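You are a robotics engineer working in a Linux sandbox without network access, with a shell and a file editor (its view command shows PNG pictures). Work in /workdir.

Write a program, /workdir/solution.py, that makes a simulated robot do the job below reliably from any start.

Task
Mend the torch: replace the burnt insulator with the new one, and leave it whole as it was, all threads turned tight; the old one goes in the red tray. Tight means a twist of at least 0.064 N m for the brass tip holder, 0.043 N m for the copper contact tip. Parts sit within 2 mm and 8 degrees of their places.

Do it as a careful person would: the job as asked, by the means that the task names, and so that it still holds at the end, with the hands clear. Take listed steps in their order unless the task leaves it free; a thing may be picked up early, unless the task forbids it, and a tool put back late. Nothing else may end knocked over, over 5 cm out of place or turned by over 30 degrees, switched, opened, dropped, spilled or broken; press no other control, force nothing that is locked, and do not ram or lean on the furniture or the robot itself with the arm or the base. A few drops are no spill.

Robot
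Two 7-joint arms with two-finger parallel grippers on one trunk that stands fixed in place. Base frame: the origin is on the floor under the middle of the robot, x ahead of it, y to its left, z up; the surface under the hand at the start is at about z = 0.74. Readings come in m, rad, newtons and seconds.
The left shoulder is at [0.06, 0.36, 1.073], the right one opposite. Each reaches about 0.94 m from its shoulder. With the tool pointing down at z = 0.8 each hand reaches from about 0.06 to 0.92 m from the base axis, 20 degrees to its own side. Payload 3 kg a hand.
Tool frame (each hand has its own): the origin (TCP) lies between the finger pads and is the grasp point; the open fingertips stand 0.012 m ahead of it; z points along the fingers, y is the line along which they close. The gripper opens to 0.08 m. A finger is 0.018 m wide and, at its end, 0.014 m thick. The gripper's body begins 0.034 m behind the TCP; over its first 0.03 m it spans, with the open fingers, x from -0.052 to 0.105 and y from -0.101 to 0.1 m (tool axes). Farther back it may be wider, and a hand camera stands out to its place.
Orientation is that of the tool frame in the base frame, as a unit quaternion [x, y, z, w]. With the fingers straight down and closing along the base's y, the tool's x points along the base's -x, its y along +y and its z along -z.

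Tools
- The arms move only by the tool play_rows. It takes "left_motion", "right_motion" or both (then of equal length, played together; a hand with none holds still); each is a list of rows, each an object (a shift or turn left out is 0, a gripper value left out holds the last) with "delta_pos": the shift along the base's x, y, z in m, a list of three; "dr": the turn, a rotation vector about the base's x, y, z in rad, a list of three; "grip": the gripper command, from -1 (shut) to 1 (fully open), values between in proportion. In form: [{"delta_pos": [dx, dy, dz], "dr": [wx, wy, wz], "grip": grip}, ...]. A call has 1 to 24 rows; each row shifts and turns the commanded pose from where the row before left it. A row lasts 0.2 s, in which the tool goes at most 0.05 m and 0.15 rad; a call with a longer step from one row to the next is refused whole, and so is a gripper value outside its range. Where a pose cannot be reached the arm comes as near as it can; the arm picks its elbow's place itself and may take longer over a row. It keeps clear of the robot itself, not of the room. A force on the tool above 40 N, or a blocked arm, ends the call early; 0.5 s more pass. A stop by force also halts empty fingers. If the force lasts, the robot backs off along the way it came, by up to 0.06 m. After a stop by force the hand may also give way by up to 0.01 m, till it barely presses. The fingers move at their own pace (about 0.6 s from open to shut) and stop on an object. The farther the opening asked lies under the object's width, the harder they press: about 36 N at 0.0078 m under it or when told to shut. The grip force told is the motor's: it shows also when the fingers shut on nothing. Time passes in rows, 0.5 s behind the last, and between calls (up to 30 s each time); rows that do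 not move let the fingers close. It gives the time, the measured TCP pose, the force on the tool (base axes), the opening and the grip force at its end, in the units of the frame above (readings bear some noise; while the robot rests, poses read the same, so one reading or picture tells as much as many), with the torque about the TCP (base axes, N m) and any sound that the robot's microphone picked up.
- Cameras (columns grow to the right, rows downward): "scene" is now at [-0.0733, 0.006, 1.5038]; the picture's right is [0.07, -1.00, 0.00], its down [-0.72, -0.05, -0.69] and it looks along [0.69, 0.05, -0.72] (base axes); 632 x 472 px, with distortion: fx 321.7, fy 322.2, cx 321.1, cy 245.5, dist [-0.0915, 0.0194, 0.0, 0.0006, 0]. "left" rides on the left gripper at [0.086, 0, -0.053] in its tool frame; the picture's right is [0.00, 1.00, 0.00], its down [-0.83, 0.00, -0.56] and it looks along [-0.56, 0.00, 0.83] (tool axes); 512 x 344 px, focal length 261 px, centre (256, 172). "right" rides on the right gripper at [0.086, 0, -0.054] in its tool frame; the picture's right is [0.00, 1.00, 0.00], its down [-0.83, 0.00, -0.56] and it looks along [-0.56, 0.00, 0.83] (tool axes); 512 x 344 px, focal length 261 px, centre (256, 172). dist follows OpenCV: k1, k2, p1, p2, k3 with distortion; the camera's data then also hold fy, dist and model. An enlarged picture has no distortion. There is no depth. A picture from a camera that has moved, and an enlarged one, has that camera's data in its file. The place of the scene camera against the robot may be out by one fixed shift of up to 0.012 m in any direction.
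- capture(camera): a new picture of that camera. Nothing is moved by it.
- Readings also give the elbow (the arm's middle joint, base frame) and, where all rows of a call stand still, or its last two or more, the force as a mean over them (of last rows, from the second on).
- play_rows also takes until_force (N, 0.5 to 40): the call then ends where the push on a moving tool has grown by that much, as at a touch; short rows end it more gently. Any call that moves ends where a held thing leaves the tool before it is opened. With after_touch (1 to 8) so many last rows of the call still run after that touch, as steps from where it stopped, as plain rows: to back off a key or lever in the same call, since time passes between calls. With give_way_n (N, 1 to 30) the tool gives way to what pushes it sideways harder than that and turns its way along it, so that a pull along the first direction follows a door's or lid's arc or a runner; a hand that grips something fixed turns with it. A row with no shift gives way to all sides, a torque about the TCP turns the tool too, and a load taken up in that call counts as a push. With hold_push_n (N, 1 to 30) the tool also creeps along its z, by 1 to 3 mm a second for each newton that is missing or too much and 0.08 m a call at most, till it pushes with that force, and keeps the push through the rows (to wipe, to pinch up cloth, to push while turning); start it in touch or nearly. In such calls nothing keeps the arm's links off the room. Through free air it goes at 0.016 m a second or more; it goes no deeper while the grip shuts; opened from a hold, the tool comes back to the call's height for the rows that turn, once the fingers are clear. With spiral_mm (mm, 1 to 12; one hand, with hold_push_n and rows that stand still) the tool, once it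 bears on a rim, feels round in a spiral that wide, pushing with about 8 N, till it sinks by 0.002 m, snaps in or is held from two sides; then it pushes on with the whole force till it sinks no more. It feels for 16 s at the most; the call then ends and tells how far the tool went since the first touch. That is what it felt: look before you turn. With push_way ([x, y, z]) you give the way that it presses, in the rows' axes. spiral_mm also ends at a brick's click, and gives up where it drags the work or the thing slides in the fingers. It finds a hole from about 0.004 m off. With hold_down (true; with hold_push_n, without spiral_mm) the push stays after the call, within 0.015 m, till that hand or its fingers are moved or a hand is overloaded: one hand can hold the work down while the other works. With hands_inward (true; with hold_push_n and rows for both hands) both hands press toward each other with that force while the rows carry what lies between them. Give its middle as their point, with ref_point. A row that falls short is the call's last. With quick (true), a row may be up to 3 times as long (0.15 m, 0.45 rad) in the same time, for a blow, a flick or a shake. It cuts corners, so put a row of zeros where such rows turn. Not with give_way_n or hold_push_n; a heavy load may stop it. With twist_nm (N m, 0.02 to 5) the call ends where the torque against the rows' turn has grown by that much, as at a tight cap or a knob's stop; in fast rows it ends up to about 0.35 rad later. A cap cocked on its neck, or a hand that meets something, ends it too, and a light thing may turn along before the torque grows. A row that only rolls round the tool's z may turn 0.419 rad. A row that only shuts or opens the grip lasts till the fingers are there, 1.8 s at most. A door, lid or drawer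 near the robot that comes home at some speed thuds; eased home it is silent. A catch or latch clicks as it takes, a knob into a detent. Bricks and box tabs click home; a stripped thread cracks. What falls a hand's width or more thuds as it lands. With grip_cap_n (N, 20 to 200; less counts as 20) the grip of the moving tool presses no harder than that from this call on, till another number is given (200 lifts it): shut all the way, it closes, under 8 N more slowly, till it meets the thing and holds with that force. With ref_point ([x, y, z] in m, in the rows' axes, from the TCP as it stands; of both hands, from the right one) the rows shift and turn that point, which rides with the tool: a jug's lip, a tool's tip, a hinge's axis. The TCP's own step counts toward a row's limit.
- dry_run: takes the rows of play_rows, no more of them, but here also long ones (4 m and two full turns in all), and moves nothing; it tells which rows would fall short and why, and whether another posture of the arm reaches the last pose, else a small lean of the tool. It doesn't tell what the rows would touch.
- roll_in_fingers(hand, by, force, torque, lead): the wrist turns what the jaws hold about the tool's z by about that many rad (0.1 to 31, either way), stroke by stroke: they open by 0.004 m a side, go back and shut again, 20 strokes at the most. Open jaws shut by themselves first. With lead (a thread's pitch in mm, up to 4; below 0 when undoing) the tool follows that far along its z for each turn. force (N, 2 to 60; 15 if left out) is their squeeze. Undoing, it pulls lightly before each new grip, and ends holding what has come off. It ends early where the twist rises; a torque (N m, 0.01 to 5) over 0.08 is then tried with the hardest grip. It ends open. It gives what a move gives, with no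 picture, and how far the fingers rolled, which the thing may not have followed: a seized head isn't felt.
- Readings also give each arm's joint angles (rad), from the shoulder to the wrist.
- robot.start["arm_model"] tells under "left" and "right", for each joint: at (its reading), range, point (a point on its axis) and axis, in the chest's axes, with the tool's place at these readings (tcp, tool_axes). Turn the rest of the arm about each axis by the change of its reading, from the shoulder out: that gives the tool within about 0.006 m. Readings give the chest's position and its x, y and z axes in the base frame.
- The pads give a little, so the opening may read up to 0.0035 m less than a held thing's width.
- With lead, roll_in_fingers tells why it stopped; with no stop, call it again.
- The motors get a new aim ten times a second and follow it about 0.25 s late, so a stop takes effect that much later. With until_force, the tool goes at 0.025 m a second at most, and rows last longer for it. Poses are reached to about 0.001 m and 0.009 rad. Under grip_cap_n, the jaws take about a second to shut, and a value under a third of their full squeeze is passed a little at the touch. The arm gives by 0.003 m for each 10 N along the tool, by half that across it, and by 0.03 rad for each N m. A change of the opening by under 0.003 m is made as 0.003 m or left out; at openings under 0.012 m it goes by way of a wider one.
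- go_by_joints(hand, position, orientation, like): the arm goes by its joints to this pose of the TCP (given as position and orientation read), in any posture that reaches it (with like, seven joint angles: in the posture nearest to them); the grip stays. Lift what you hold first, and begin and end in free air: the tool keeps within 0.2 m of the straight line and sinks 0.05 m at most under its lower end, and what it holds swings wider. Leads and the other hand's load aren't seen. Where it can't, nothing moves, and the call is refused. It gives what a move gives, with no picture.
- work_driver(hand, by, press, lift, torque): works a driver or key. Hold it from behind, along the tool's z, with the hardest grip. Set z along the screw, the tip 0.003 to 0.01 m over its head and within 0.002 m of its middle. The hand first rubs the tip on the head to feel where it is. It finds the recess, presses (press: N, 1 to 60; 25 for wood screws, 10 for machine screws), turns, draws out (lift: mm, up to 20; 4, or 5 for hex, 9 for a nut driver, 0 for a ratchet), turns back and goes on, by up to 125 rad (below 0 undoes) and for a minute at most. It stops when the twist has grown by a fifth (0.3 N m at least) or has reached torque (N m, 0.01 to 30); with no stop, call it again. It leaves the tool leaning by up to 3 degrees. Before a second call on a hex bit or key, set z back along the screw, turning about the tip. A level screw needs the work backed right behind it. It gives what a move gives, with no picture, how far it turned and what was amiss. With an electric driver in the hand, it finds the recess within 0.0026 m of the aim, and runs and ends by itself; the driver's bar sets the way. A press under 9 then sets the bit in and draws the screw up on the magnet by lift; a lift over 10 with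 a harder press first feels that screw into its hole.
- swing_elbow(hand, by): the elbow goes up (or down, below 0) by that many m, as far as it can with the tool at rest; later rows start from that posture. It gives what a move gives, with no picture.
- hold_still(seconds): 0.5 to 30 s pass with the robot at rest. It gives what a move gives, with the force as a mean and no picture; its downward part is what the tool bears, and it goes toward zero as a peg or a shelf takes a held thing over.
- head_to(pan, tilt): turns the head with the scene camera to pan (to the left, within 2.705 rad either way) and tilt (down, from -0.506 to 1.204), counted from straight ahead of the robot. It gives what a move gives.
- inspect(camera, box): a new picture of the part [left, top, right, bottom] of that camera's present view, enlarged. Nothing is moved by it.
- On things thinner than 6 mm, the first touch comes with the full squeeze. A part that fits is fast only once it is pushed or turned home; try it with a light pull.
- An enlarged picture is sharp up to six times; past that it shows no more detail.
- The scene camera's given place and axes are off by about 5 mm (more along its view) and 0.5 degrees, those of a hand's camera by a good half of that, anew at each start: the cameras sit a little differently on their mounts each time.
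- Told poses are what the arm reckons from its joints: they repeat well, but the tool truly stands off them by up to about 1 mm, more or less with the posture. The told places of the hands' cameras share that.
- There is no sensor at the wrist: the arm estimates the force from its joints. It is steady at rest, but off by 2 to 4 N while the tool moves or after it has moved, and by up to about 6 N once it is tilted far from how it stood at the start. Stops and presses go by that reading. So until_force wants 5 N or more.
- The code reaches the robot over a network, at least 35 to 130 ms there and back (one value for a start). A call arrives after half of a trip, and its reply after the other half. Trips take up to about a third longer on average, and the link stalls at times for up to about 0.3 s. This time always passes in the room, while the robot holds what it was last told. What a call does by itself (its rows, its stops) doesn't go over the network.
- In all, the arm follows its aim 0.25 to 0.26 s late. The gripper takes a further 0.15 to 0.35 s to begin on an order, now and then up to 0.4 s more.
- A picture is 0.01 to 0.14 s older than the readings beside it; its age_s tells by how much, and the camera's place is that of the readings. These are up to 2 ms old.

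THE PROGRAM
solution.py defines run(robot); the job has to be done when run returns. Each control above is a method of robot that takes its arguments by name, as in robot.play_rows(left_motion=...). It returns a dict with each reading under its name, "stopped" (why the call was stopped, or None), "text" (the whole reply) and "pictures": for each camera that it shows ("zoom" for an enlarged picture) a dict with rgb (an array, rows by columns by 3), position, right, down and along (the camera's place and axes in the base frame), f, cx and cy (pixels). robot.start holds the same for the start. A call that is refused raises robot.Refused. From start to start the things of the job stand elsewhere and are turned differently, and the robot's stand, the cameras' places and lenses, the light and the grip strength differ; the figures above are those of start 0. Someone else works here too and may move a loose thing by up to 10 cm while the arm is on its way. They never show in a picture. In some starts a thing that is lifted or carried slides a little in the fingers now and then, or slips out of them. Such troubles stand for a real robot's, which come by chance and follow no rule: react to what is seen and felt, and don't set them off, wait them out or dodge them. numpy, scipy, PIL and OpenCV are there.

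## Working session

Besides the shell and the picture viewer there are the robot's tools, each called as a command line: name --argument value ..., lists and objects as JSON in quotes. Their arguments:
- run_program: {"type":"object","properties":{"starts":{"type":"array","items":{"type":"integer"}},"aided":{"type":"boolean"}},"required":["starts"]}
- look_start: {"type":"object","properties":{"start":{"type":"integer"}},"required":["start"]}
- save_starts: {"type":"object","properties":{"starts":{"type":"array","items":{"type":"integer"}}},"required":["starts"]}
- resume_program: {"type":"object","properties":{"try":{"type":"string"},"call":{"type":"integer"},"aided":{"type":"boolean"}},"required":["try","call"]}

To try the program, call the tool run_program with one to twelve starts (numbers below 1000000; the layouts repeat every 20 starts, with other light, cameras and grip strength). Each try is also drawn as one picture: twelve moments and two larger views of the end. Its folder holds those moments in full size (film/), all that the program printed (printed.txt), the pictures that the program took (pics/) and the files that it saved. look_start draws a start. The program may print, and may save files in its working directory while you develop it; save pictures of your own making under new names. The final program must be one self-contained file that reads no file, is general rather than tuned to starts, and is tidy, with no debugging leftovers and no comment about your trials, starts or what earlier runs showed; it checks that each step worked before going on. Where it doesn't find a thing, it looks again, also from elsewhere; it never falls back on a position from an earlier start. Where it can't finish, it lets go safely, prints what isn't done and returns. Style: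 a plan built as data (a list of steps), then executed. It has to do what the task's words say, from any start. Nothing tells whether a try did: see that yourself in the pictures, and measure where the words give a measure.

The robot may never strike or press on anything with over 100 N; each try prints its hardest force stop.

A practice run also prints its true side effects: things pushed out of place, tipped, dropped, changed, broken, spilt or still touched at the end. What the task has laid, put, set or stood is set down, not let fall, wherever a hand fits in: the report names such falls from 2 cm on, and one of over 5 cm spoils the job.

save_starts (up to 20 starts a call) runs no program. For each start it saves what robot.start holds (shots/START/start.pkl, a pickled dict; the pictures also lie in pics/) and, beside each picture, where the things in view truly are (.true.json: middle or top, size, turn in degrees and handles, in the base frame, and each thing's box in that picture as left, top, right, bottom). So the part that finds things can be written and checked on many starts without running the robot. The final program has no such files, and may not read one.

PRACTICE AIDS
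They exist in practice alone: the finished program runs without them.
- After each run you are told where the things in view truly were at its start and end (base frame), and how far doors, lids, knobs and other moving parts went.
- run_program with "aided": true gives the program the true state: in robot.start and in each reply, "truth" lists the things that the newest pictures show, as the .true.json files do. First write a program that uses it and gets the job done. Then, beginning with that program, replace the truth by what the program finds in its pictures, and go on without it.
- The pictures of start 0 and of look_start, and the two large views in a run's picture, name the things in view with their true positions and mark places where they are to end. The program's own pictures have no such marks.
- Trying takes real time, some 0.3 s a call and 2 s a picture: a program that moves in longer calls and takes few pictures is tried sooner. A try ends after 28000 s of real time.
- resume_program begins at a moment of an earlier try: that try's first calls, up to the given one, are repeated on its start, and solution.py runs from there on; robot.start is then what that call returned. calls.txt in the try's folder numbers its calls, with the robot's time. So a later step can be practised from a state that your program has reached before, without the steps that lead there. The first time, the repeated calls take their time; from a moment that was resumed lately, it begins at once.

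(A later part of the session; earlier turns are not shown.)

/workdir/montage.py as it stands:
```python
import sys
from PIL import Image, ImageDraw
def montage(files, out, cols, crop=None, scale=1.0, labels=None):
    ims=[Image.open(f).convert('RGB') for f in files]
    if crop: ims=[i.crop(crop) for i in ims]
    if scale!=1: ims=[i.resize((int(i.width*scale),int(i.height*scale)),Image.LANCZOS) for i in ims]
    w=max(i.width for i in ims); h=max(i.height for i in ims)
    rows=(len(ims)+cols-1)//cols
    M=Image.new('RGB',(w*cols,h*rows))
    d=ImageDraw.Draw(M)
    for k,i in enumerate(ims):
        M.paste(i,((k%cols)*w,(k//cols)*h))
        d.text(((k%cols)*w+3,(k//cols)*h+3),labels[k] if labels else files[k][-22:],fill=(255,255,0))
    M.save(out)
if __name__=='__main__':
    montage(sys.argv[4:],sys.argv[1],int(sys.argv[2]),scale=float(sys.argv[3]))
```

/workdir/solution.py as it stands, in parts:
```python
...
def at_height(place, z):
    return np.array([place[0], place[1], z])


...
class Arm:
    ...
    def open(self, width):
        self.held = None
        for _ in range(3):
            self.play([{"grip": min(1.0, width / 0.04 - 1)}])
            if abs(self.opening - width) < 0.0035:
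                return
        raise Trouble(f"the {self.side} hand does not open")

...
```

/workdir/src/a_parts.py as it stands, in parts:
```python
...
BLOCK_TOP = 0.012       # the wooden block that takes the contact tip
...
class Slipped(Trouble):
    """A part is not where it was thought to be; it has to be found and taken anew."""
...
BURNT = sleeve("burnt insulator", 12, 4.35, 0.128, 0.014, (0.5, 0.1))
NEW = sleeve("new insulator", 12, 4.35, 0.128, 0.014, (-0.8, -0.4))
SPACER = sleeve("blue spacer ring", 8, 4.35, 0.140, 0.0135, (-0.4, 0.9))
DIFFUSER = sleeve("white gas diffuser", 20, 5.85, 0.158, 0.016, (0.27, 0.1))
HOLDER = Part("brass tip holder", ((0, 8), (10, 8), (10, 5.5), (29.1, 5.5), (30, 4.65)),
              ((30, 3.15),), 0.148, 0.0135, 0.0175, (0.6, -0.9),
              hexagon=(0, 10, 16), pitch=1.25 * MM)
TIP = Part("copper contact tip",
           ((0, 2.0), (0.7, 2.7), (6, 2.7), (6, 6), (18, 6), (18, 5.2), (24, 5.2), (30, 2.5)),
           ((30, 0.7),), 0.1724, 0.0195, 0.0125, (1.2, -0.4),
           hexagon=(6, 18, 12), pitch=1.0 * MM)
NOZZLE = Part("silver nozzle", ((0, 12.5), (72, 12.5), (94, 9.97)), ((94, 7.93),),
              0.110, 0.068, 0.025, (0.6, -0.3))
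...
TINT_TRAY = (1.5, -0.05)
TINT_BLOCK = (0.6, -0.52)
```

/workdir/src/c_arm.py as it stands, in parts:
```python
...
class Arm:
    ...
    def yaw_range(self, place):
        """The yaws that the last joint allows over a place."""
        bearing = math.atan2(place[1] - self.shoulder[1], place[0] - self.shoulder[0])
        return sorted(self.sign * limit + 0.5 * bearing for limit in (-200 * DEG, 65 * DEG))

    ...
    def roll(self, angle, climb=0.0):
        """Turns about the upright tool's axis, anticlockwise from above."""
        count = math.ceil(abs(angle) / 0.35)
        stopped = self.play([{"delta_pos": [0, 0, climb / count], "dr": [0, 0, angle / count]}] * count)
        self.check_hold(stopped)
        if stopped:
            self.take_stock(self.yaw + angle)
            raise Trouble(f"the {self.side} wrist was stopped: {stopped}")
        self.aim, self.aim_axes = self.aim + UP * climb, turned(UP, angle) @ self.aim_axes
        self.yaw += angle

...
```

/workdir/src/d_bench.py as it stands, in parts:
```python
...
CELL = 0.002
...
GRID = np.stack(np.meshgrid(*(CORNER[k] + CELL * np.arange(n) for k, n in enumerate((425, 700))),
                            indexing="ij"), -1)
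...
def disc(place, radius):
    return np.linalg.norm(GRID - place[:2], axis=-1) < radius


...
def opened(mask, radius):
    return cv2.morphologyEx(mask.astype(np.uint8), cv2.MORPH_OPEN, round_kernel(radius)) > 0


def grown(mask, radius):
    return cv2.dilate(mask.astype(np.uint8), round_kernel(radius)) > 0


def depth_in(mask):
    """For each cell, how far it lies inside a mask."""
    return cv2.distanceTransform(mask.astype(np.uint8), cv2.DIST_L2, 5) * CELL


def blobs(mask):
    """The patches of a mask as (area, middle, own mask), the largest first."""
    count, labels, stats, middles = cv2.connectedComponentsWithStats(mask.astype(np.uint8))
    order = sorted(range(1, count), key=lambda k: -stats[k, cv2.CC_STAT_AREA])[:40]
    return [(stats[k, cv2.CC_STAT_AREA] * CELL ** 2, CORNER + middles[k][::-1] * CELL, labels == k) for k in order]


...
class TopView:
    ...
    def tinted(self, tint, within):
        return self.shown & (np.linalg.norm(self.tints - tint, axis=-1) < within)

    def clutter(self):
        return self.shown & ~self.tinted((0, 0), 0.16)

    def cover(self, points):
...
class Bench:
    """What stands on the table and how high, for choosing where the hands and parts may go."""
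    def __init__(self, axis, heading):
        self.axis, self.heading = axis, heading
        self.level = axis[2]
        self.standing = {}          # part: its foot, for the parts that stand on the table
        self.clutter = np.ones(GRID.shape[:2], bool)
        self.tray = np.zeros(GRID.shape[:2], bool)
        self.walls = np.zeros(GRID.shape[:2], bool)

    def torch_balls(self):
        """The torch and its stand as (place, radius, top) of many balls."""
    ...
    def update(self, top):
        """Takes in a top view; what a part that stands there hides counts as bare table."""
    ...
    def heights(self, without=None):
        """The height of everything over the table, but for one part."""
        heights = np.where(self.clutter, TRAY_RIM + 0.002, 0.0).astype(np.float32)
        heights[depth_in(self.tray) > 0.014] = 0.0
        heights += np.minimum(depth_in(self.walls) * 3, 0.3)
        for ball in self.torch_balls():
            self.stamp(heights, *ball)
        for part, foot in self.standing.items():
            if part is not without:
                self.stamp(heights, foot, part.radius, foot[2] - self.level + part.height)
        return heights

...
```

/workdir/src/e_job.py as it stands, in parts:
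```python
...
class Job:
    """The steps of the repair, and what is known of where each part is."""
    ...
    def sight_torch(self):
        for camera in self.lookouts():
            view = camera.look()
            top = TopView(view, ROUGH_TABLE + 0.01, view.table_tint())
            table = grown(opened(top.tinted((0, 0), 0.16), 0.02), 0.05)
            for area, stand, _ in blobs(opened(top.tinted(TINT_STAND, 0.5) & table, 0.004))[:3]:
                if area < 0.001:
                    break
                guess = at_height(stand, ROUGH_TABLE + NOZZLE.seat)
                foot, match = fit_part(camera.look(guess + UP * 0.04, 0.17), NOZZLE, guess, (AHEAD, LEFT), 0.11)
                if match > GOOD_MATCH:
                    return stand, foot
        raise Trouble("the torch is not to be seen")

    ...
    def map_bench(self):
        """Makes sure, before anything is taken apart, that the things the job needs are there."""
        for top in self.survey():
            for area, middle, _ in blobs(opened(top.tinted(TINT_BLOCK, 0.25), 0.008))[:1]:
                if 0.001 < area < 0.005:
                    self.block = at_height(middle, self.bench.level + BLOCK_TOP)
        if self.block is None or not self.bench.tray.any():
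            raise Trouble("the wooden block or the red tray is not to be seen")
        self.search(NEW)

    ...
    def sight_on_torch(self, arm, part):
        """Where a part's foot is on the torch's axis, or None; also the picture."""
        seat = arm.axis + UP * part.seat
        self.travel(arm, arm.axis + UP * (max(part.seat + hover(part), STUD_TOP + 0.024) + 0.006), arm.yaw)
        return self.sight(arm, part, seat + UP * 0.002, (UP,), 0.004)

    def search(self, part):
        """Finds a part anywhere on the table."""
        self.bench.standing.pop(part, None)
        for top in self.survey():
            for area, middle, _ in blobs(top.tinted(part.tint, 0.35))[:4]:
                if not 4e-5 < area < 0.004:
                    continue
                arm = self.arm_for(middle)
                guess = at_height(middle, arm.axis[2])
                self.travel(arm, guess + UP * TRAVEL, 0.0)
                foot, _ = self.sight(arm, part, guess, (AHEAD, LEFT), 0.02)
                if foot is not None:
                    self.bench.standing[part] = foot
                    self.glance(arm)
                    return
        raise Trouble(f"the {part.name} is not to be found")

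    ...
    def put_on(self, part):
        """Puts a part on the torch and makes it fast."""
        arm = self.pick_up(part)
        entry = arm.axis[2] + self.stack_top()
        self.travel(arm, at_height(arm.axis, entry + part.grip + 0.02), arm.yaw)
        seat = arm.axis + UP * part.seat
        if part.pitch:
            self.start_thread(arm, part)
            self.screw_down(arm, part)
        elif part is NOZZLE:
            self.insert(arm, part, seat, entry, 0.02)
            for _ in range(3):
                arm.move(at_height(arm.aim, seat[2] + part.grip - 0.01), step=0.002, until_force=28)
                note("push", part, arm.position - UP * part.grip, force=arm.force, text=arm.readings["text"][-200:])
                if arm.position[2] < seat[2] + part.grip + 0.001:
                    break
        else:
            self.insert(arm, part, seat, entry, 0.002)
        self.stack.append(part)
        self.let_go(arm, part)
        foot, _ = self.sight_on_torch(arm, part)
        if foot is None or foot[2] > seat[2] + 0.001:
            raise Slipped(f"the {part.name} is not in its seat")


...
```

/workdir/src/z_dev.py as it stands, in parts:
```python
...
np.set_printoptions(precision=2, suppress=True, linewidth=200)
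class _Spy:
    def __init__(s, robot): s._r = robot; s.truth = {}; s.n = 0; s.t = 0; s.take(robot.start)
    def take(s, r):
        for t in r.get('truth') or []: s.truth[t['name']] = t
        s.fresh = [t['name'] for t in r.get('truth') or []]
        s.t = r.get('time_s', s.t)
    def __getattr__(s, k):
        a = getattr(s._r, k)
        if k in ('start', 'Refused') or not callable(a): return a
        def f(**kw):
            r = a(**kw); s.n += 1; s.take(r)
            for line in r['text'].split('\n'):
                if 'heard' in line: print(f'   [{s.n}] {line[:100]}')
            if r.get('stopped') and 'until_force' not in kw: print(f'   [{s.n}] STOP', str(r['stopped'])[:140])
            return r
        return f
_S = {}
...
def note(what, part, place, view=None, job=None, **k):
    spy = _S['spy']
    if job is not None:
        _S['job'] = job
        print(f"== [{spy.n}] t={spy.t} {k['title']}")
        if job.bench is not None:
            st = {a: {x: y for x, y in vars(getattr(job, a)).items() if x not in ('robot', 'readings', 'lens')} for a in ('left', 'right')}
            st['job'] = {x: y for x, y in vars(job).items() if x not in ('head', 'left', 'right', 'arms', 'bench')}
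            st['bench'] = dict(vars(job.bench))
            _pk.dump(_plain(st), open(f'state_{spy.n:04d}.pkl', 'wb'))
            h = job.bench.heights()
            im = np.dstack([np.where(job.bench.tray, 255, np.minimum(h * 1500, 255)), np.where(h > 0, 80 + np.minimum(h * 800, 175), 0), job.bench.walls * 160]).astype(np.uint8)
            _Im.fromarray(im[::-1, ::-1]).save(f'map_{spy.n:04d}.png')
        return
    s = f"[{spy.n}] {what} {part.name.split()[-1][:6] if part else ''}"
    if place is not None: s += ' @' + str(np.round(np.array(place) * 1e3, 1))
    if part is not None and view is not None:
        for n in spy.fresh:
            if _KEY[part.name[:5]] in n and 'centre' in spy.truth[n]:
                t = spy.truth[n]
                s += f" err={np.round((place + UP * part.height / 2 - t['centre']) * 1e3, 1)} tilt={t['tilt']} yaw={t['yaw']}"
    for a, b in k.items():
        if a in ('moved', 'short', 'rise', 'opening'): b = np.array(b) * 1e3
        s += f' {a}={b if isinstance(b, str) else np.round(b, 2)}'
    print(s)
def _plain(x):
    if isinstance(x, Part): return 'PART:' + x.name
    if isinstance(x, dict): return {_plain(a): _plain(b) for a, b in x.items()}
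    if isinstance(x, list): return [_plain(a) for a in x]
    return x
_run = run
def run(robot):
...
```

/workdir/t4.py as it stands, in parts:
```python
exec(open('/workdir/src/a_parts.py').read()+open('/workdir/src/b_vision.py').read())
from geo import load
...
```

```bash
cd /workdir && tail -12 runs/015_start0/calls.txt | cut -c1-160; ls runs/015_start0; python3 - <<'EOF'
p='src/a_parts.py'; s=open(p).read()
s=s.replace("TINT_BLOCK = (0.6, -0.52)","TINT_BLOCK = (0.5, -0.38)\nTINT_SHADOW = (0.12, -0.17)")
open(p,'w').write(s)
p='src/d_bench.py'; s=open(p).read()
s=s.replace('''    def clutter(self):
        return self.shown & ~self.tinted((0, 0), 0.16)
''','''    def bare(self):
        return self.tinted((0, 0), 0.16) | self.tinted(TINT_SHADOW, 0.1)

    def clutter(self):
        return self.shown & ~self.bare()
''')
open(p,'w').write(s)
p='src/e_job.py'; s=open(p).read()
s=s.replace("grown(opened(top.tinted((0, 0), 0.16), 0.02), 0.05)","grown(opened(top.bare(), 0.02), 0.05)")
s=s.replace('''            for area, middle, _ in blobs(opened(top.tinted(TINT_BLOCK, 0.25), 0.008))[:1]:
                if 0.001 < area < 0.005:
                    self.block = at_height(middle, self.bench.level + BLOCK_TOP)
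''','''            wood = top.tinted(TINT_BLOCK, 0.2) & disc(self.bench.axis, 0.3) & ~self.bench.walls
            for area, middle, _ in blobs(opened(grown(wood, CELL), 0.012))[:1]:
                if area > 0.001:
                    self.block = at_height(middle, self.bench.level + BLOCK_TOP)
''')
open(p,'w').write(s)
p='src/z_dev.py'; s=open(p).read()
s=s[:s.index('_run = run')]+'''def _unplain(x):
    if isinstance(x, str) and x.startswith('PART:'): return [p for p in (BURNT, NEW, SPACER, DIFFUSER, HOLDER, TIP, NOZZLE) if p.name == x[5:]][0]
    if isinstance(x, dict): return {_unplain(a): _unplain(b) for a, b in x.items()}
    if isinstance(x, list): return [_unplain(a) for a in x]
    return x
_RESUME = None
_run = run
def run(robot):
    global PLAN
    _S['spy'] = spy = _Spy(robot)
    if _RESUME:
        import base64, zlib
        st = _unplain(_pk.loads(zlib.decompress(base64.b64decode(_RESUME))))
        start = dict(robot.hold_still(seconds=0.5)); start['pictures'] = {c: robot.capture(camera=c)['pictures'][c] for c in ('scene', 'left', 'right')}
        spy.start = start; spy.n = st['n'] + 4
        init = Job.__init__
        def resumed(self, r):
            init(self, r)
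            for a in ('left', 'right'): vars(getattr(self, a)).update(st[a])
            vars(self).update(st['job'])
            self.bench = Bench(st['bench']['axis'], st['bench']['heading']); vars(self.bench).update(st['bench'])
        Job.__init__ = resumed
        PLAN = PLAN[[p[0] for p in PLAN].index(st['title']):]
    try:
        _run(spy)
    finally:
        print('calls', spy.n, 'time', spy.t)
'''
s=s.replace("st['bench'] = dict(vars(job.bench))","st['bench'] = dict(vars(job.bench)); st['title'] = k['title']; st['n'] = spy.n")
s=s.replace("_pk.dump(_plain(st), open(f'state_{spy.n:04d}.pkl', 'wb'))","import zlib; open(f'state_{spy.n:04d}.pkl', 'wb').write(zlib.compress(_pk.dumps(_plain(st))))")
open(p,'w').write(s)
EOF
cat > build.sh <<'EOF'
#!/bin/bash
# build.sh [state file]: development build, optionally resuming from a saved state
cd /workdir; cat src/[a-y]_*.py src/z_dev.py > solution.py
[ -n "$1" ] && echo "_RESUME = '$(base64 -w0 $1)'" >> solution.py
python3 -c "import solution"
EOF
./build.sh
```

```text
54 72.6 s inspect
55 75.5 s play_rows
56 75.5 s inspect
57 77.8 s play_rows
58 77.9 s capture
59 79.9 s play_rows
60 80.0 s capture
61 83.2 s play_rows
62 84.1 s play_rows
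63 86.9 s play_rows
64 87.9 s play_rows
65 87.9 s capture
calls.txt
film
film.png
map_0058.png
pics
printed.txt
solution.py
state_0058.pkl
```

run_program --starts '[0]' --aided true

```text
start 0: the program ran to its end; ended at 244 s after 172 calls; force stops 0; side effects: mig tip is still touched; picture: runs/016_start0/film.png
truly, at the start (base frame, m): new insulator middle [0.547, 0.158, 0.746], turned 47.0 degrees; copper contact tip middle [0.55, 0.02, 0.927], turned -90.0 degrees; silver nozzle middle [0.55, 0.02, 0.897], turned -90.0 degrees; mig scrap top [0.537, -0.125, 0.744], turned 152.0 degrees; red tray middle [0.537, -0.125, 0.752], turned 152.0 degrees; grooved yellow roller middle [0.525, 0.33, 0.746], turned -90.0 degrees; grooved yellow roller middle [0.593, 0.33, 0.746], turned -90.0 degrees; plain black roller middle [0.525, 0.4, 0.746], turned -90.0 degrees
truly, at the end (base frame, m): new insulator middle [0.547, 0.158, 0.746], turned 47.0 degrees; white gas diffuser middle [0.55, 0.02, 0.908], turned -92.0 degrees; brass tip holder middle [0.55, 0.02, 0.903], turned -90.0 degrees; copper contact tip middle [0.55, 0.021, 0.941], turned 149.0 degrees; silver nozzle middle [0.429, 0.35, 0.787], turned -90.0 degrees; mig scrap top [0.537, -0.125, 0.744], turned 152.0 degrees; red tray middle [0.537, -0.125, 0.752], turned 152.0 degrees; torch leaflet middle [0.843, 0.087, 0.873], turned -79.0 degrees; grooved yellow roller middle [0.525, 0.33, 0.746], turned -90.0 degrees; grooved yellow roller middle [0.593, 0.33, 0.746], turned -90.0 degrees; plain black roller middle [0.525, 0.4, 0.746], turned -90.0 degrees; grooved blue roller middle [0.593, 0.4, 0.746], turned -90.0 degrees; red axle cap middle [0.661, 0.4, 0.746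], turned -90.0 degrees
== [0] t=0.0 clear the view
== [2] t=4.5 find the torch
== [56] t=75.4 map the bench
[68] sight insula @[547.4 157.8 741.3] err=[ 0.4 -0.2  1.3] tilt=0 yaw=47.0 match=0.65 tint=[-0.75 -0.45] moved=[6.3  0.23 0.  ]
== [69] t=95.9 pull off the nozzle
[73] sight nozzle @[550.4  20.5 851.2] err=[0.4 0.5 1.2] tilt=0 yaw=-90.0 match=0.6 tint=[0.14 0.01] moved=[ 0.    0.   -2.08]
[79] sight nozzle @[550.9  20.5 851.2] err=[0.9 0.5 1.2] tilt=0 yaw=-90.0 match=0.57 tint=[ 0.21 -0.03] moved=[ 0.53 -0.03  0.  ]
   [82] heard: pop
[95] sight nozzle @[429.7 350.  741.3] err=[ 0.7 -0.   1.3] tilt=0 yaw=-90.0 match=0.52 tint=[0.13 0.03] moved=[-0.72  0.59  0.  ]
== [95] t=132.9 unscrew the contact tip
[100] sight tip @[550.4  20.5 913.5] err=[0.4 0.5 1.5] tilt=0 yaw=-90.0 match=0.39 tint=[ 0.84 -0.41] moved=[ 0.    0.   -2.26]
[105] sight tip @[549.9  20.9 913.5] err=[-0.1  0.9  1.5] tilt=0 yaw=-90.0 match=0.44 tint=[ 1.11 -0.59] moved=[-0.51  0.46  0.  ]
[110] pull tip @[550.   20.1 933.8] rise=0.0 force=[ 3.4 -1.5 -8.6]
[121] pull tip @[550.   20.1 934.5] rise=0.1 force=[  2.   -1.3 -11.7]
[130] pull tip @[549.8  19.8 935.7] rise=0.0 force=[  2.9  -0.1 -13. ]
[141] pull tip @[550.6  20.1 936.3] rise=0.1 force=[ 0.5  0.4 -9.2]
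[151] pull tip @[550.2  19.9 937.2] rise=0.1 force=[  2.2  -0.3 -10. ]
[162] pull tip @[550.2  20.  937.7] rise=0.0 force=[ 3.8  0.6 -8.5]
[171] pull tip @[550.4  20.6 943.1] rise=4.1 force=[ 3.   0.  -2.4]
Stopped: there is no room for the hand at the copper contact tip. Not done: unscrew the contact tip; lift off the diffuser; unscrew the tip holder; lift off the spacer; put the burnt insulator in the tray; fit the new insulator; fit the spacer; screw the tip holder tight; fit the diffuser; screw the contact tip tight; push the nozzle on; take the hands away
calls 172 time 243.7
```

```bash
cd /workdir && python3 - <<'EOF'
p='src/d_bench.py'; s=open(p).read()
s=s.replace('''        self.walls = np.zeros(GRID.shape[:2], bool)
''','''        self.walls = np.zeros(GRID.shape[:2], bool)
        self.block = np.zeros(GRID.shape[:2], bool)
''')
s=s.replace('''        heights[depth_in(self.tray) > 0.014] = 0.0
''','''        heights[depth_in(self.tray) > 0.014] = 0.0
        heights[self.clutter & grown(self.block, 0.016)] = BLOCK_TOP - 0.001
''')
open(p,'w').write(s)
p='src/e_job.py'; s=open(p).read()
s=s.replace('''            for area, middle, _ in blobs(opened(grown(wood, CELL), 0.012))[:1]:
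                if area > 0.001:
                    self.block = at_height(middle, self.bench.level + BLOCK_TOP)
''','''            for area, middle, mask in blobs(opened(grown(wood, CELL), 0.012))[:1]:
                if area > 0.001:
                    self.block, self.bench.block = at_height(middle, self.bench.level + BLOCK_TOP), mask
''')
open(p,'w').write(s)
EOF
./build.sh; python3 montage.py pics/m.png 2 1 runs/016_start0/map_0069.png runs/016_start0/map_0095.png
```

```text
(no output)
```

View /workdir/pics/m.png

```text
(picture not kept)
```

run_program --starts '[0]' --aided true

```text
start 0: the program crashed; ended at 590 s after 436 calls; force stops 0; side effects: mig holder is still touched; picture: runs/017_start0/film.png
truly, at the start (base frame, m): new insulator middle [0.547, 0.158, 0.746], turned 47.0 degrees; copper contact tip middle [0.55, 0.02, 0.927], turned -90.0 degrees; silver nozzle middle [0.55, 0.02, 0.897], turned -90.0 degrees; mig scrap top [0.537, -0.125, 0.744], turned 152.0 degrees; red tray middle [0.537, -0.125, 0.752], turned 152.0 degrees; grooved yellow roller middle [0.525, 0.33, 0.746], turned -90.0 degrees; grooved yellow roller middle [0.593, 0.33, 0.746], turned -90.0 degrees; plain black roller middle [0.525, 0.4, 0.746], turned -90.0 degrees
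truly, at the end (base frame, m): new insulator middle [0.551, 0.02, 0.874], turned 47.0 degrees; blue spacer ring middle [0.551, 0.02, 0.884], turned -90.0 degrees; white gas diffuser middle [0.44, 0.12, 0.75], turned -91.0 degrees; brass tip holder middle [0.55, 0.021, 0.929], turned -76.0 degrees; copper contact tip middle [0.572, 0.195, 0.761], turned 120.0 degrees; silver nozzle middle [0.43, 0.35, 0.787], turned -89.0 degrees; burnt insulator middle [0.544, -0.129, 0.75], turned -89.0 degrees; mig scrap top [0.537, -0.125, 0.744], turned 152.0 degrees; red tray middle [0.537, -0.125, 0.752], turned 152.0 degrees; torch leaflet middle [0.843, 0.087, 0.873], turned -79.0 degrees; grooved yellow roller middle [0.525, 0.33, 0.746], turned -90.0 degrees; grooved yellow roller middle [0.593, 0.33, 0.746], turned -90.0 degrees; plain black roller middle [0.525, 0.4, 0.746], turned -90.0 degrees; grooved blue roller middle [0.593, 0.4, 0.746], turned -90.0 degrees; red axle cap middle [0.661, 0.4, 0.746], turned -90.0 degrees
 157.9 740.8] err=[ 0.4 -0.1  0.8] tilt=0 yaw=47.0 match=0.57 tint=[-0.73 -0.53] moved=[-0.21  0.05  0.  ]
[377] in hand insula @[550.   20.2 901.1] err=[0.  0.2 0.1] tilt=0 yaw=47.0 match=0.56 moved=[-0.6  -0.08 -0.  ]
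[384] insert insula @[550.3  20.5 868.8] short=-0.12 force=[ 2.7  0.3 -0.1]
[388] sight insula @[550.3  20.5 868.6] err=[-0.7  0.5  0.6] tilt=0 yaw=47.0 match=0.33 tint=[-0.79 -0.55] moved=[ 0.    0.   -2.22]
== [388] t=531.3 fit the spacer
[393] sight ring @[388.6 136.  740.8] err=[0.6 0.  0.8] tilt=0 yaw=-90.0 match=0.64 tint=[-0.49  0.91] moved=[-0.01  0.04  0.  ]
[395] sight ring @[388.8 135.9 740.8] err=[ 0.8 -0.1  0.8] tilt=0 yaw=-90.0 match=0.6 tint=[-0.51  0.92] moved=[ 0.18 -0.11  0.  ]
[399] sight ring @[388.3 135.9 740.8] err=[ 0.3 -0.1  0.8] tilt=0 yaw=-90.0 match=0.63 tint=[-0.46  0.85] moved=[-0.47 -0.01  0.  ]
[407] in hand ring @[549.8  21.5 901.5] err=[-0.2  0.5  0.5] tilt=0 yaw=-90.0 match=0.55 moved=[1.19 0.5  0.  ]
[415] insert ring @[550.3  20.5 880.8] short=0.18 force=[ 0.8  2.1 -0.8]
[419] sight ring @[550.3  20.5 881. ] err=[-0.7  0.5  1. ] tilt=0 yaw=-90.0 match=0.49 tint=[-0.65  1.03] moved=[ 0.    0.   -1.83]
== [419] t=568.4 screw the tip holder tight
[424] sight holder @[447.  173.7 740.8] err=[ 0.  -0.3  0.8] tilt=0 yaw=-76.0 match=0.6 tint=[ 0.54 -0.89] moved=[ 0.23 -0.33  0.  ]
[426] sight holder @[446.7 173.8 740.8] err=[-0.3 -0.2  0.8] tilt=0 yaw=-76.0 match=0.6 tint=[ 0.47 -0.94] moved=[-0.32  0.08  0.  ]
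[430] sight holder @[446.4 173.6 740.8] err=[-0.6 -0.4  0.8] tilt=0 yaw=-76.0 match=0.62 tint=[ 0.54 -0.94] moved=[-0.35 -0.22  0.  ]
calls 436 time 590.0
Traceback (most recent call last):
  File "solution.py", line 1258, in run
    _run(spy)
    ~~~~^^^^^
  File "solution.py", line 1175, in run
    step(job, *parts)
    ~~~~^^^^^^^^^^^^^
  File "solution.py", line 1132, in put_on
    self.start_thread(arm, part)
    ~~~~~~~~~~~~~~~~~^^^^^^^^^^^
  File "solution.py", line 1097, in start_thread
    arm.roll(first - arm.yaw)
    ~~~~~~~~^^^^^^^^^^^^^^^^^
  File "solution.py", line 464, in roll
    stopped = self.play([{"delta_pos": [0, 0, climb / count], "dr": [0, 0, angle / count]}] * count)
                                              ~~~~~~^~~~~~~
ZeroDivisionError: float division by zero
```

```bash
cd /workdir && sed -i 's/count = math.ceil(abs(angle) \/ 0.35)/count = max(1, math.ceil(abs(angle) \/ 0.35))/' src/c_arm.py && sed -n '18,75p' runs/017_start0/printed.txt | cut -c1-170 | sed 's/  */ /g'; ls runs/017_start0/*.pkl | tail -2; ./build.sh runs/017_start0/state_0419.pkl
```

```text
[165] pull tip @[550.7 20.2 937.1] rise=0.0 force=[ 5.3 -3.4 -8.1]
[176] pull tip @[550.6 20.6 941.1] rise=3.1 force=[ 0.8 1.6 -1.4]
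[181] hole @[573.1 195.4 752.8] match=0.77
[185] hole @[572.7 195.5 752.8] match=0.7
[187] in hand tip @[572.1 195.5 759.1] err=[0.1 0.5 1.1] tilt=0 yaw=120.0 match=0.37 moved=[0.18 0.61 0. ]
[194] insert tip @[572.7 195.5 746.8] short=-0.22 force=[1.9 1.1 0.1]
[197] sight tip @[572.4 195.1 746.8] err=[0.4 0.1 0.8] tilt=0 yaw=120.0 match=0.45 tint=[ 0.97 -0.63] moved=[-0.25 -0.34 0. ]
== [197] t=272.2 lift off the diffuser
[202] sight diffus @[550.3 20.5 899.2] err=[0.3 0.5 1.2] tilt=0 yaw=-91.0 match=0.62 tint=[0.22 0.12] moved=[ 0. 0. -1.64]
[208] sight diffus @[549.8 20.6 899.2] err=[-0.2 0.6 1.2] tilt=0 yaw=-91.0 match=0.43 tint=[0.25 0.11] moved=[-0.48 0.16 0. ]
[222] sight diffus @[439.5 120.4 740.8] err=[-0.5 0.4 0.8] tilt=0 yaw=-91.0 match=0.61 tint=[0.24 0.13] moved=[-0.32 0.91 0. ]
== [222] t=304.2 unscrew the tip holder
[227] sight holder @[550.3 20.5 889.1] err=[0.3 0.5 1.1] tilt=0 yaw=-90.0 match=0.55 tint=[ 0.56 -0.87] moved=[ 0. 0. -1.72]
[234] sight holder @[550.6 20.4 889.1] err=[0.6 0.4 1.1] tilt=0 yaw=-90.0 match=0.6 tint=[ 0.68 -0.97] moved=[ 0.31 -0.04 0. ]
[239] pull holder @[549.8 19.7 903.8] rise=0.0 force=[ 3.3 -0.9 -7.8]
[250] pull holder @[550.8 20.2 904.9] rise=0.0 force=[ 2.6 -2.5 -5.6]
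[261] pull holder @[550. 19.6 905.4] rise=0.0 force=[-0.9 0.5 -4.4]
[270] pull holder @[550.2 19.8 906.4] rise=0.0 force=[ 2.9 -0.2 -14. ]
[281] pull holder @[550.6 20.2 907.6] rise=0.0 force=[ 3.1 0.6 -7.8]
[292] pull holder @[550.3 20.5 912. ] rise=3.2 force=[ 0.3 -0.4 -0.2]
[305] sight holder @[446.8 174. 740.8] err=[-0.2 0. 0.8] tilt=0 yaw=-76.0 match=0.62 tint=[ 0.47 -0.93] moved=[-0. 0.42 0. ]
== [305] t=418.2 lift off the spacer
[311] sight ring @[550.3 20.5 881.2] err=[0.3 0.5 1.2] tilt=0 yaw=-90.0 match=0.51 tint=[-0.59 1.02] moved=[ 0. 0. -1.67]
[315] sight ring @[549.7 20.3 881.2] err=[-0.3 0.3 1.2] tilt=0 yaw=-90.0 match=0.45 tint=[-0.49 1.03] moved=[-0.55 -0.14 0. ]
[329] sight ring @[388.6 136. 740.8] err=[ 0.6 -0. 0.8] tilt=0 yaw=-90.0 match=0.62 tint=[-0.53 0.93] moved=[0.3 0.47 0. ]
== [329] t=448.9 put the burnt insulator in the tray
[335] sight insula @[550.2 21.4 867.4] err=[ 0.2 1.4 -0.6] tilt=0 yaw=-90.0 match=0.36 tint=[0.48 0.03] moved=[ 0. 0. -1.61]
[341] sight insula @[549.8 21.3 867.4] err=[-0.2 1.3 -0.6] tilt=0 yaw=-90.0 match=0.4 tint=[0.48 0.01] moved=[-0.42 -0.08 0. ]
[355] sight insula @[ 544.5 -127.4 743. ] err=[ 0.5 1.6 -1. ] tilt=0 yaw=-89.0 match=0.54 tint=[0.46 0.13] moved=[-0.25 1.08 0. ]
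== [355] t=487.0 fit the new insulator
[361] sight insula @[547.4 157.8 740.8] err=[ 0.4 -0.2 0.8] tilt=0 yaw=47.0 match=0.65 tint=[-0.73 -0.53] moved=[-0.03 -0.45 0. ]
[363] sight insula @[547.6 157.8 740.8] err=[ 0.6 -0.2 0.8] tilt=0 yaw=47.0 match=0.62 tint=[-0.74 -0.53] moved=[ 0.22 -0.01 0. ]
[369] sight insula @[547.4 157.9 740.8] err=[ 0.4 -0.1 0.8] tilt=0 yaw=47.0 match=0.57 tint=[-0.73 -0.53] moved=[-0.21 0.05 0. ]
[377] in hand insula @[550. 20.2 901.1] err=[0. 0.2 0.1] tilt=0 yaw=47.0 match=0.56 moved=[-0.6 -0.08 -0. ]
[384] insert insula @[550.3 20.5 868.8] short=-0.12 force=[ 2.7 0.3 -0.1]
[388] sight insula @[550.3 20.5 868.6] err=[-0.7 0.5 0.6] tilt=0 yaw=47.0 match=0.33 tint=[-0.79 -0.55] moved=[ 0. 0. -2.22]
== [388] t=531.3 fit the spacer
[393] sight ring @[388.6 136. 740.8] err=[0.6 0. 0.8] tilt=0 yaw=-90.0 match=0.64 tint=[-0.49 0.91] moved=[-0.01 0.04 0. ]
[395] sight ring @[388.8 135.9 740.8] err=[ 0.8 -0.1 0.8] tilt=0 yaw=-90.0 match=0.6 tint=[-0.51 0.92] moved=[ 0.18 -0.11 0. ]
[399] sight ring @[388.3 135.9 740.8] err=[ 0.3 -0.1 0.8] tilt=0 yaw=-90.0 match=0.63 tint=[-0.46 0.85] moved=[-0.47 -0.01 0. ]
[407] in hand ring @[549.8 21.5 901.5] err=[-0.2 0.5 0.5] tilt=0 yaw=-90.0 match=0.55 moved=[1.19 0.5 0. ]
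[415] insert ring @[550.3 20.5 880.8] short=0.18 force=[ 0.8 2.1 -0.8]
[419] sight ring @[550.3 20.5 881. ] err=[-0.7 0.5 1. ] tilt=0 yaw=-90.0 match=0.49 tint=[-0.65 1.03] moved=[ 0. 0. -1.83]
== [419] t=568.4 screw the tip holder tight
[424] sight holder @[447. 173.7 740.8] err=[ 0. -0.3 0.8] tilt=0 yaw=-76.0 match=0.6 tint=[ 0.54 -0.89] moved=[ 0.23 -0.33 0. ]
[426] sight holder @[446.7 173.8 740.8] err=[-0.3 -0.2 0.8] tilt=0 yaw=-76.0 match=0.6 tint=[ 0.47 -0.94] moved=[-0.32 0.08 0. ]
[430] sight holder @[446.4 173.6 740.8] err=[-0.6 -0.4 0.8] tilt=0 yaw=-76.0 match=0.62 tint=[ 0.54 -0.94] moved=[-0.35 -0.22 0. ]
calls 436 time 590.0
Traceback (most recent call last):
 File "solution.py", line 1258, in run
 _run(spy)
 ~~~~^^^^^
 File "solution.py", line 1175, in run
 step(job, *parts)
runs/017_start0/state_0388.pkl
runs/017_start0/state_0419.pkl
```

resume_program --try "runs/017_start0" --call 419 --aided true

```text
start 0: the program ran to its end; ended at 951 s after 334 calls; force stops 0; side effects: none; picture: runs/018_start0/film.png
truly, at the start (base frame, m): new insulator middle [0.547, 0.158, 0.746], turned 47.0 degrees; copper contact tip middle [0.55, 0.02, 0.927], turned -90.0 degrees; silver nozzle middle [0.55, 0.02, 0.897], turned -90.0 degrees; mig scrap top [0.537, -0.125, 0.744], turned 152.0 degrees; red tray middle [0.537, -0.125, 0.752], turned 152.0 degrees; grooved yellow roller middle [0.525, 0.33, 0.746], turned -90.0 degrees; grooved yellow roller middle [0.593, 0.33, 0.746], turned -90.0 degrees; plain black roller middle [0.525, 0.4, 0.746], turned -90.0 degrees
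truly, at the end (base frame, m): new insulator middle [0.551, 0.02, 0.874], turned 47.0 degrees; blue spacer ring middle [0.551, 0.02, 0.884], turned -89.0 degrees; copper contact tip middle [0.55, 0.02, 0.927], turned 119.0 degrees; silver nozzle middle [0.55, 0.02, 0.897], turned -90.0 degrees; burnt insulator middle [0.544, -0.129, 0.75], turned -89.0 degrees; mig scrap top [0.537, -0.125, 0.744], turned 152.0 degrees; red tray middle [0.537, -0.125, 0.752], turned 152.0 degrees; torch leaflet middle [0.843, 0.087, 0.873], turned -79.0 degrees; grooved yellow roller middle [0.525, 0.33, 0.746], turned -90.0 degrees; grooved yellow roller middle [0.593, 0.33, 0.746], turned -90.0 degrees; plain black roller middle [0.525, 0.4, 0.746], turned -90.0 degrees; grooved blue roller middle [0.593, 0.4, 0.746], turned -90.0 degrees
] err=[-1.5  0.3  0.8] tilt=0 yaw=-91.0 match=0.5 tint=[0.26 0.12] moved=[-1.02 -0.06  0.  ]
[533] in hand diffus @[549.9  20.5 924.3] err=[-1.1  0.5  1.3] tilt=0 yaw=-91.0 match=0.4 moved=[ 0.53  0.57 -0.  ]
[540] insert diffus @[550.3  20.5 898.8] short=12.38 force=[2.1 0.8 0.6]
[546] insert diffus @[550.3  20.5 898.8] short=0.18 force=[ 2.   1.7 -0.3]
[549] sight diffus @[550.3  20.5 898.2] err=[0.3 0.5 0.2] tilt=0 yaw=-91.0 match=0.47 tint=[0.22 0.15] moved=[ 0.   0.  -2.6]
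== [549] t=727.7 screw the contact tip tight
[554] sight tip @[572.7 195.2 746.8] err=[0.7 0.2 0.8] tilt=0 yaw=120.0 match=0.41 tint=[ 0.93 -0.58] moved=[0.28 0.07 0.  ]
[556] sight tip @[572.1 195.3 746.8] err=[0.1 0.3 0.8] tilt=0 yaw=120.0 match=0.43 tint=[ 0.97 -0.63] moved=[-0.54  0.09  0.  ]
[562] sight tip @[572.4 195.1 746.8] err=[0.4 0.1 0.8] tilt=0 yaw=120.0 match=0.33 tint=[ 1.   -0.62] moved=[ 0.25 -0.19  0.  ]
[571] in hand tip @[551.5  21.  925.6] err=[ 0.5 -0.   0.6] tilt=0 yaw=120.0 match=0.46 moved=[-0.87  0.36  0.  ]
[576] insert tip @[550.3  20.5 917.2] short=-0.02 force=[ 2.6 -0.6  1.2]
[579] pull tip @[550.7  20.  936.1] rise=0.0 force=[ 6.2  1.3 -3.5]
[711] ride tip @[550.2  20.  934.8] opening=0.9 yaw=-15.0
[715] sight tip @[550.3  20.5 913.2] err=[0.3 0.5 1.2] tilt=0 yaw=119.0 match=0.42 tint=[ 0.9  -0.48] moved=[ 0.    0.   -2.05]
== [715] t=894.7 push the nozzle on
[720] sight nozzle @[430.8 350.4 740.8] err=[0.8 0.4 0.8] tilt=0 yaw=-89.0 match=0.52 tint=[0.15 0.05] moved=[-0.05  0.07  0.  ]
[722] sight nozzle @[430.4 350.3 740.8] err=[0.4 0.3 0.8] tilt=0 yaw=-89.0 match=0.51 tint=[0.14 0.02] moved=[-0.44 -0.14  0.  ]
[728] sight nozzle @[430.9 350.2 740.8] err=[0.9 0.2 0.8] tilt=0 yaw=-89.0 match=0.43 tint=[ 0.14 -0.01] moved=[ 0.49 -0.07  0.  ]
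[735] in hand nozzle @[550.2  20.8 949.4] err=[0.2 0.8 1.4] tilt=0 yaw=-90.0 match=0.38 moved=[-0.05  0.8  -0.  ]
[748] insert nozzle @[550.3  20.5 850.8] short=6.18 force=[ 2.2  2.7 -0.9]
   [749] heard: snap
[749] push nozzle @[551.   19.7 850.7] force=[-2.6  4.9 18.2] text=rn about the tool's z of: [4.887, -1.571]
chest position: [-0.0003, 0.0, 1.0731]
chest axes: [[1.0, 0.0, 0.0004], [0.0, 1.0, -0.0001], [-0.0004, 0.0001, 1.0]]
head pan, tilt: [0.066, 0.81]
heard: snap
[753] sight nozzle @[550.3  20.5 852.1] err=[0.3 0.5 2.1] tilt=1 yaw=-90.0 match=0.58 tint=[0.15 0.01] moved=[ 0.    0.   -0.68]
Stopped: the silver nozzle is not in its seat. Not done: push the nozzle on; take the hands away
calls 753 time 950.9
```

```bash
cd /workdir && sed -n '1,16p' runs/018_start0/printed.txt | cut -c1-170 | sed 's/  */ /g'; python3 - <<'EOF'
p='src/e_job.py'; s=open(p).read()
s=s.replace('''        foot, _ = self.sight_on_torch(arm, part)
        if foot is None or foot[2] > seat[2] + 0.001:
            raise Slipped(f"the {part.name} is not in its seat")
''','''        if not self.is_seated(arm, part):
            raise Slipped(f"the {part.name} is not in its seat")
''')
s=s.replace('''    def search(self, part):
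''','''    def is_seated(self, arm, part):
        """Tells whether a part is down in its seat; in doubt, the far side is viewed as well."""
        gaps = []
        for _ in range(2):
            foot, _ = self.sight_on_torch(arm, part)
            gaps.append(math.inf if foot is None else foot[2] - arm.axis[2] - part.seat)
            if np.mean(gaps) < 0.001:
                return True
            low, high = arm.yaw_range(arm.axis)
            arm.roll(np.clip(arm.yaw + math.copysign(math.pi, low + high - 2 * arm.yaw), low, high) - arm.yaw)
        return False

    def search(self, part):
''')
s=s.replace('''text=arm.readings["text"][-200:]''','')
open(p,'w').write(s)
p='src/z_dev.py'; s=open(p).read()
s=s.replace("class _Spy:","def _log(*a):\n    with open('log.txt', 'a') as f: print(*a, file=f)\nclass _Spy:")
s=s.replace("if 'heard' in line: print(","if 'heard' in line: _log(").replace('''print(f"== [{spy.n}]''','''_log(f"== [{spy.n}]''').replace("    print(s)\n","    _log(' '.join(s.split()))\n")
s=s.replace("print(f'   [{s.n}] STOP'","_log(f'   [{s.n}] STOP'")
s=s.replace("print('calls', spy.n, 'time', spy.t)","print('calls', spy.n, 'time', spy.t, 'real', round(_tm.time() - t0))").replace("    global PLAN\n","    global PLAN\n    t0 = _tm.time()\n")
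open(p,'w').write(s)
EOF
./build.sh
```

```text
== [423] t=568.5 screw the tip holder tight
[428] sight holder @[446.7 173.7 740.8] err=[-0.3 -0.3 0.8] tilt=0 yaw=-76.0 match=0.61 tint=[ 0.53 -0.91] moved=[-0.11 -0.36 0. ]
[430] sight holder @[446.4 173.6 740.8] err=[-0.6 -0.4 0.8] tilt=0 yaw=-76.0 match=0.62 tint=[ 0.47 -0.93] moved=[-0.32 -0.03 0. ]
[434] sight holder @[446.1 173.5 740.8] err=[-0.9 -0.5 0.8] tilt=0 yaw=-76.0 match=0.63 tint=[ 0.55 -1.03] moved=[-0.22 -0.09 0. ]
[443] in hand holder @[549.7 20. 901.7] err=[-0.3 -1. 0.7] tilt=0 yaw=-76.0 match=0.63 moved=[0.57 0.03 0. ]
[450] insert holder @[550.3 20.5 893.8] short=0.98 force=[ 1. -0.8 0.5]
[453] pull holder @[549.2 20.2 907.6] rise=0.0 force=[ 0.2 -2.1 -3. ]
[463] sight holder @[550.3 20.5 892.3] err=[0.3 0.5 0.3] tilt=0 yaw=-160.0 match=0.64 tint=[ 0.59 -0.96] moved=[ 0. 0. -0.81]
[472] sight holder @[550.3 20.5 891.5] err=[0.3 0.5 0.5] tilt=0 yaw=-11.0 match=0.61 tint=[ 0.58 -0.88] moved=[ 0. 0. -0.37]
[481] sight holder @[550.3 20.5 890.8] err=[0.3 0.5 0.8] tilt=0 yaw=139.0 match=0.66 tint=[ 0.58 -0.96] moved=[ 0. 0. -0.84]
[490] sight holder @[550.3 20.5 890.1] err=[0.3 0.5 0.1] tilt=0 yaw=-71.0 match=0.64 tint=[ 0.59 -0.89] moved=[ 0. 0. -0.56]
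[497] sight holder @[550.3 20.5 889.6] err=[0.3 0.5 0.6] tilt=0 yaw=79.0 match=0.61 tint=[ 0.59 -0.98] moved=[ 0. 0. -0.42]
[499] sight holder @[550.3 20.5 889.3] err=[0.3 0.5 0.3] tilt=0 yaw=49.0 match=0.6 tint=[ 0.62 -0.94] moved=[ 0. 0. -0.6]
[499] spins holder @[550.3 20.5 889.3] spins=[18. 49.]
[508] sight holder @[550.3 20.5 888.9] err=[0.3 0.5 0.9] tilt=0 yaw=-71.0 match=0.65 tint=[ 0.58 -0.88] moved=[ 0. 0. -0.07]
[510] sight holder @[550.3 20.5 888.8] err=[0.3 0.5 0.8] tilt=0 yaw=-71.0 match=0.67 tint=[ 0.61 -0.92] moved=[ 0. 0. -0.25]
```

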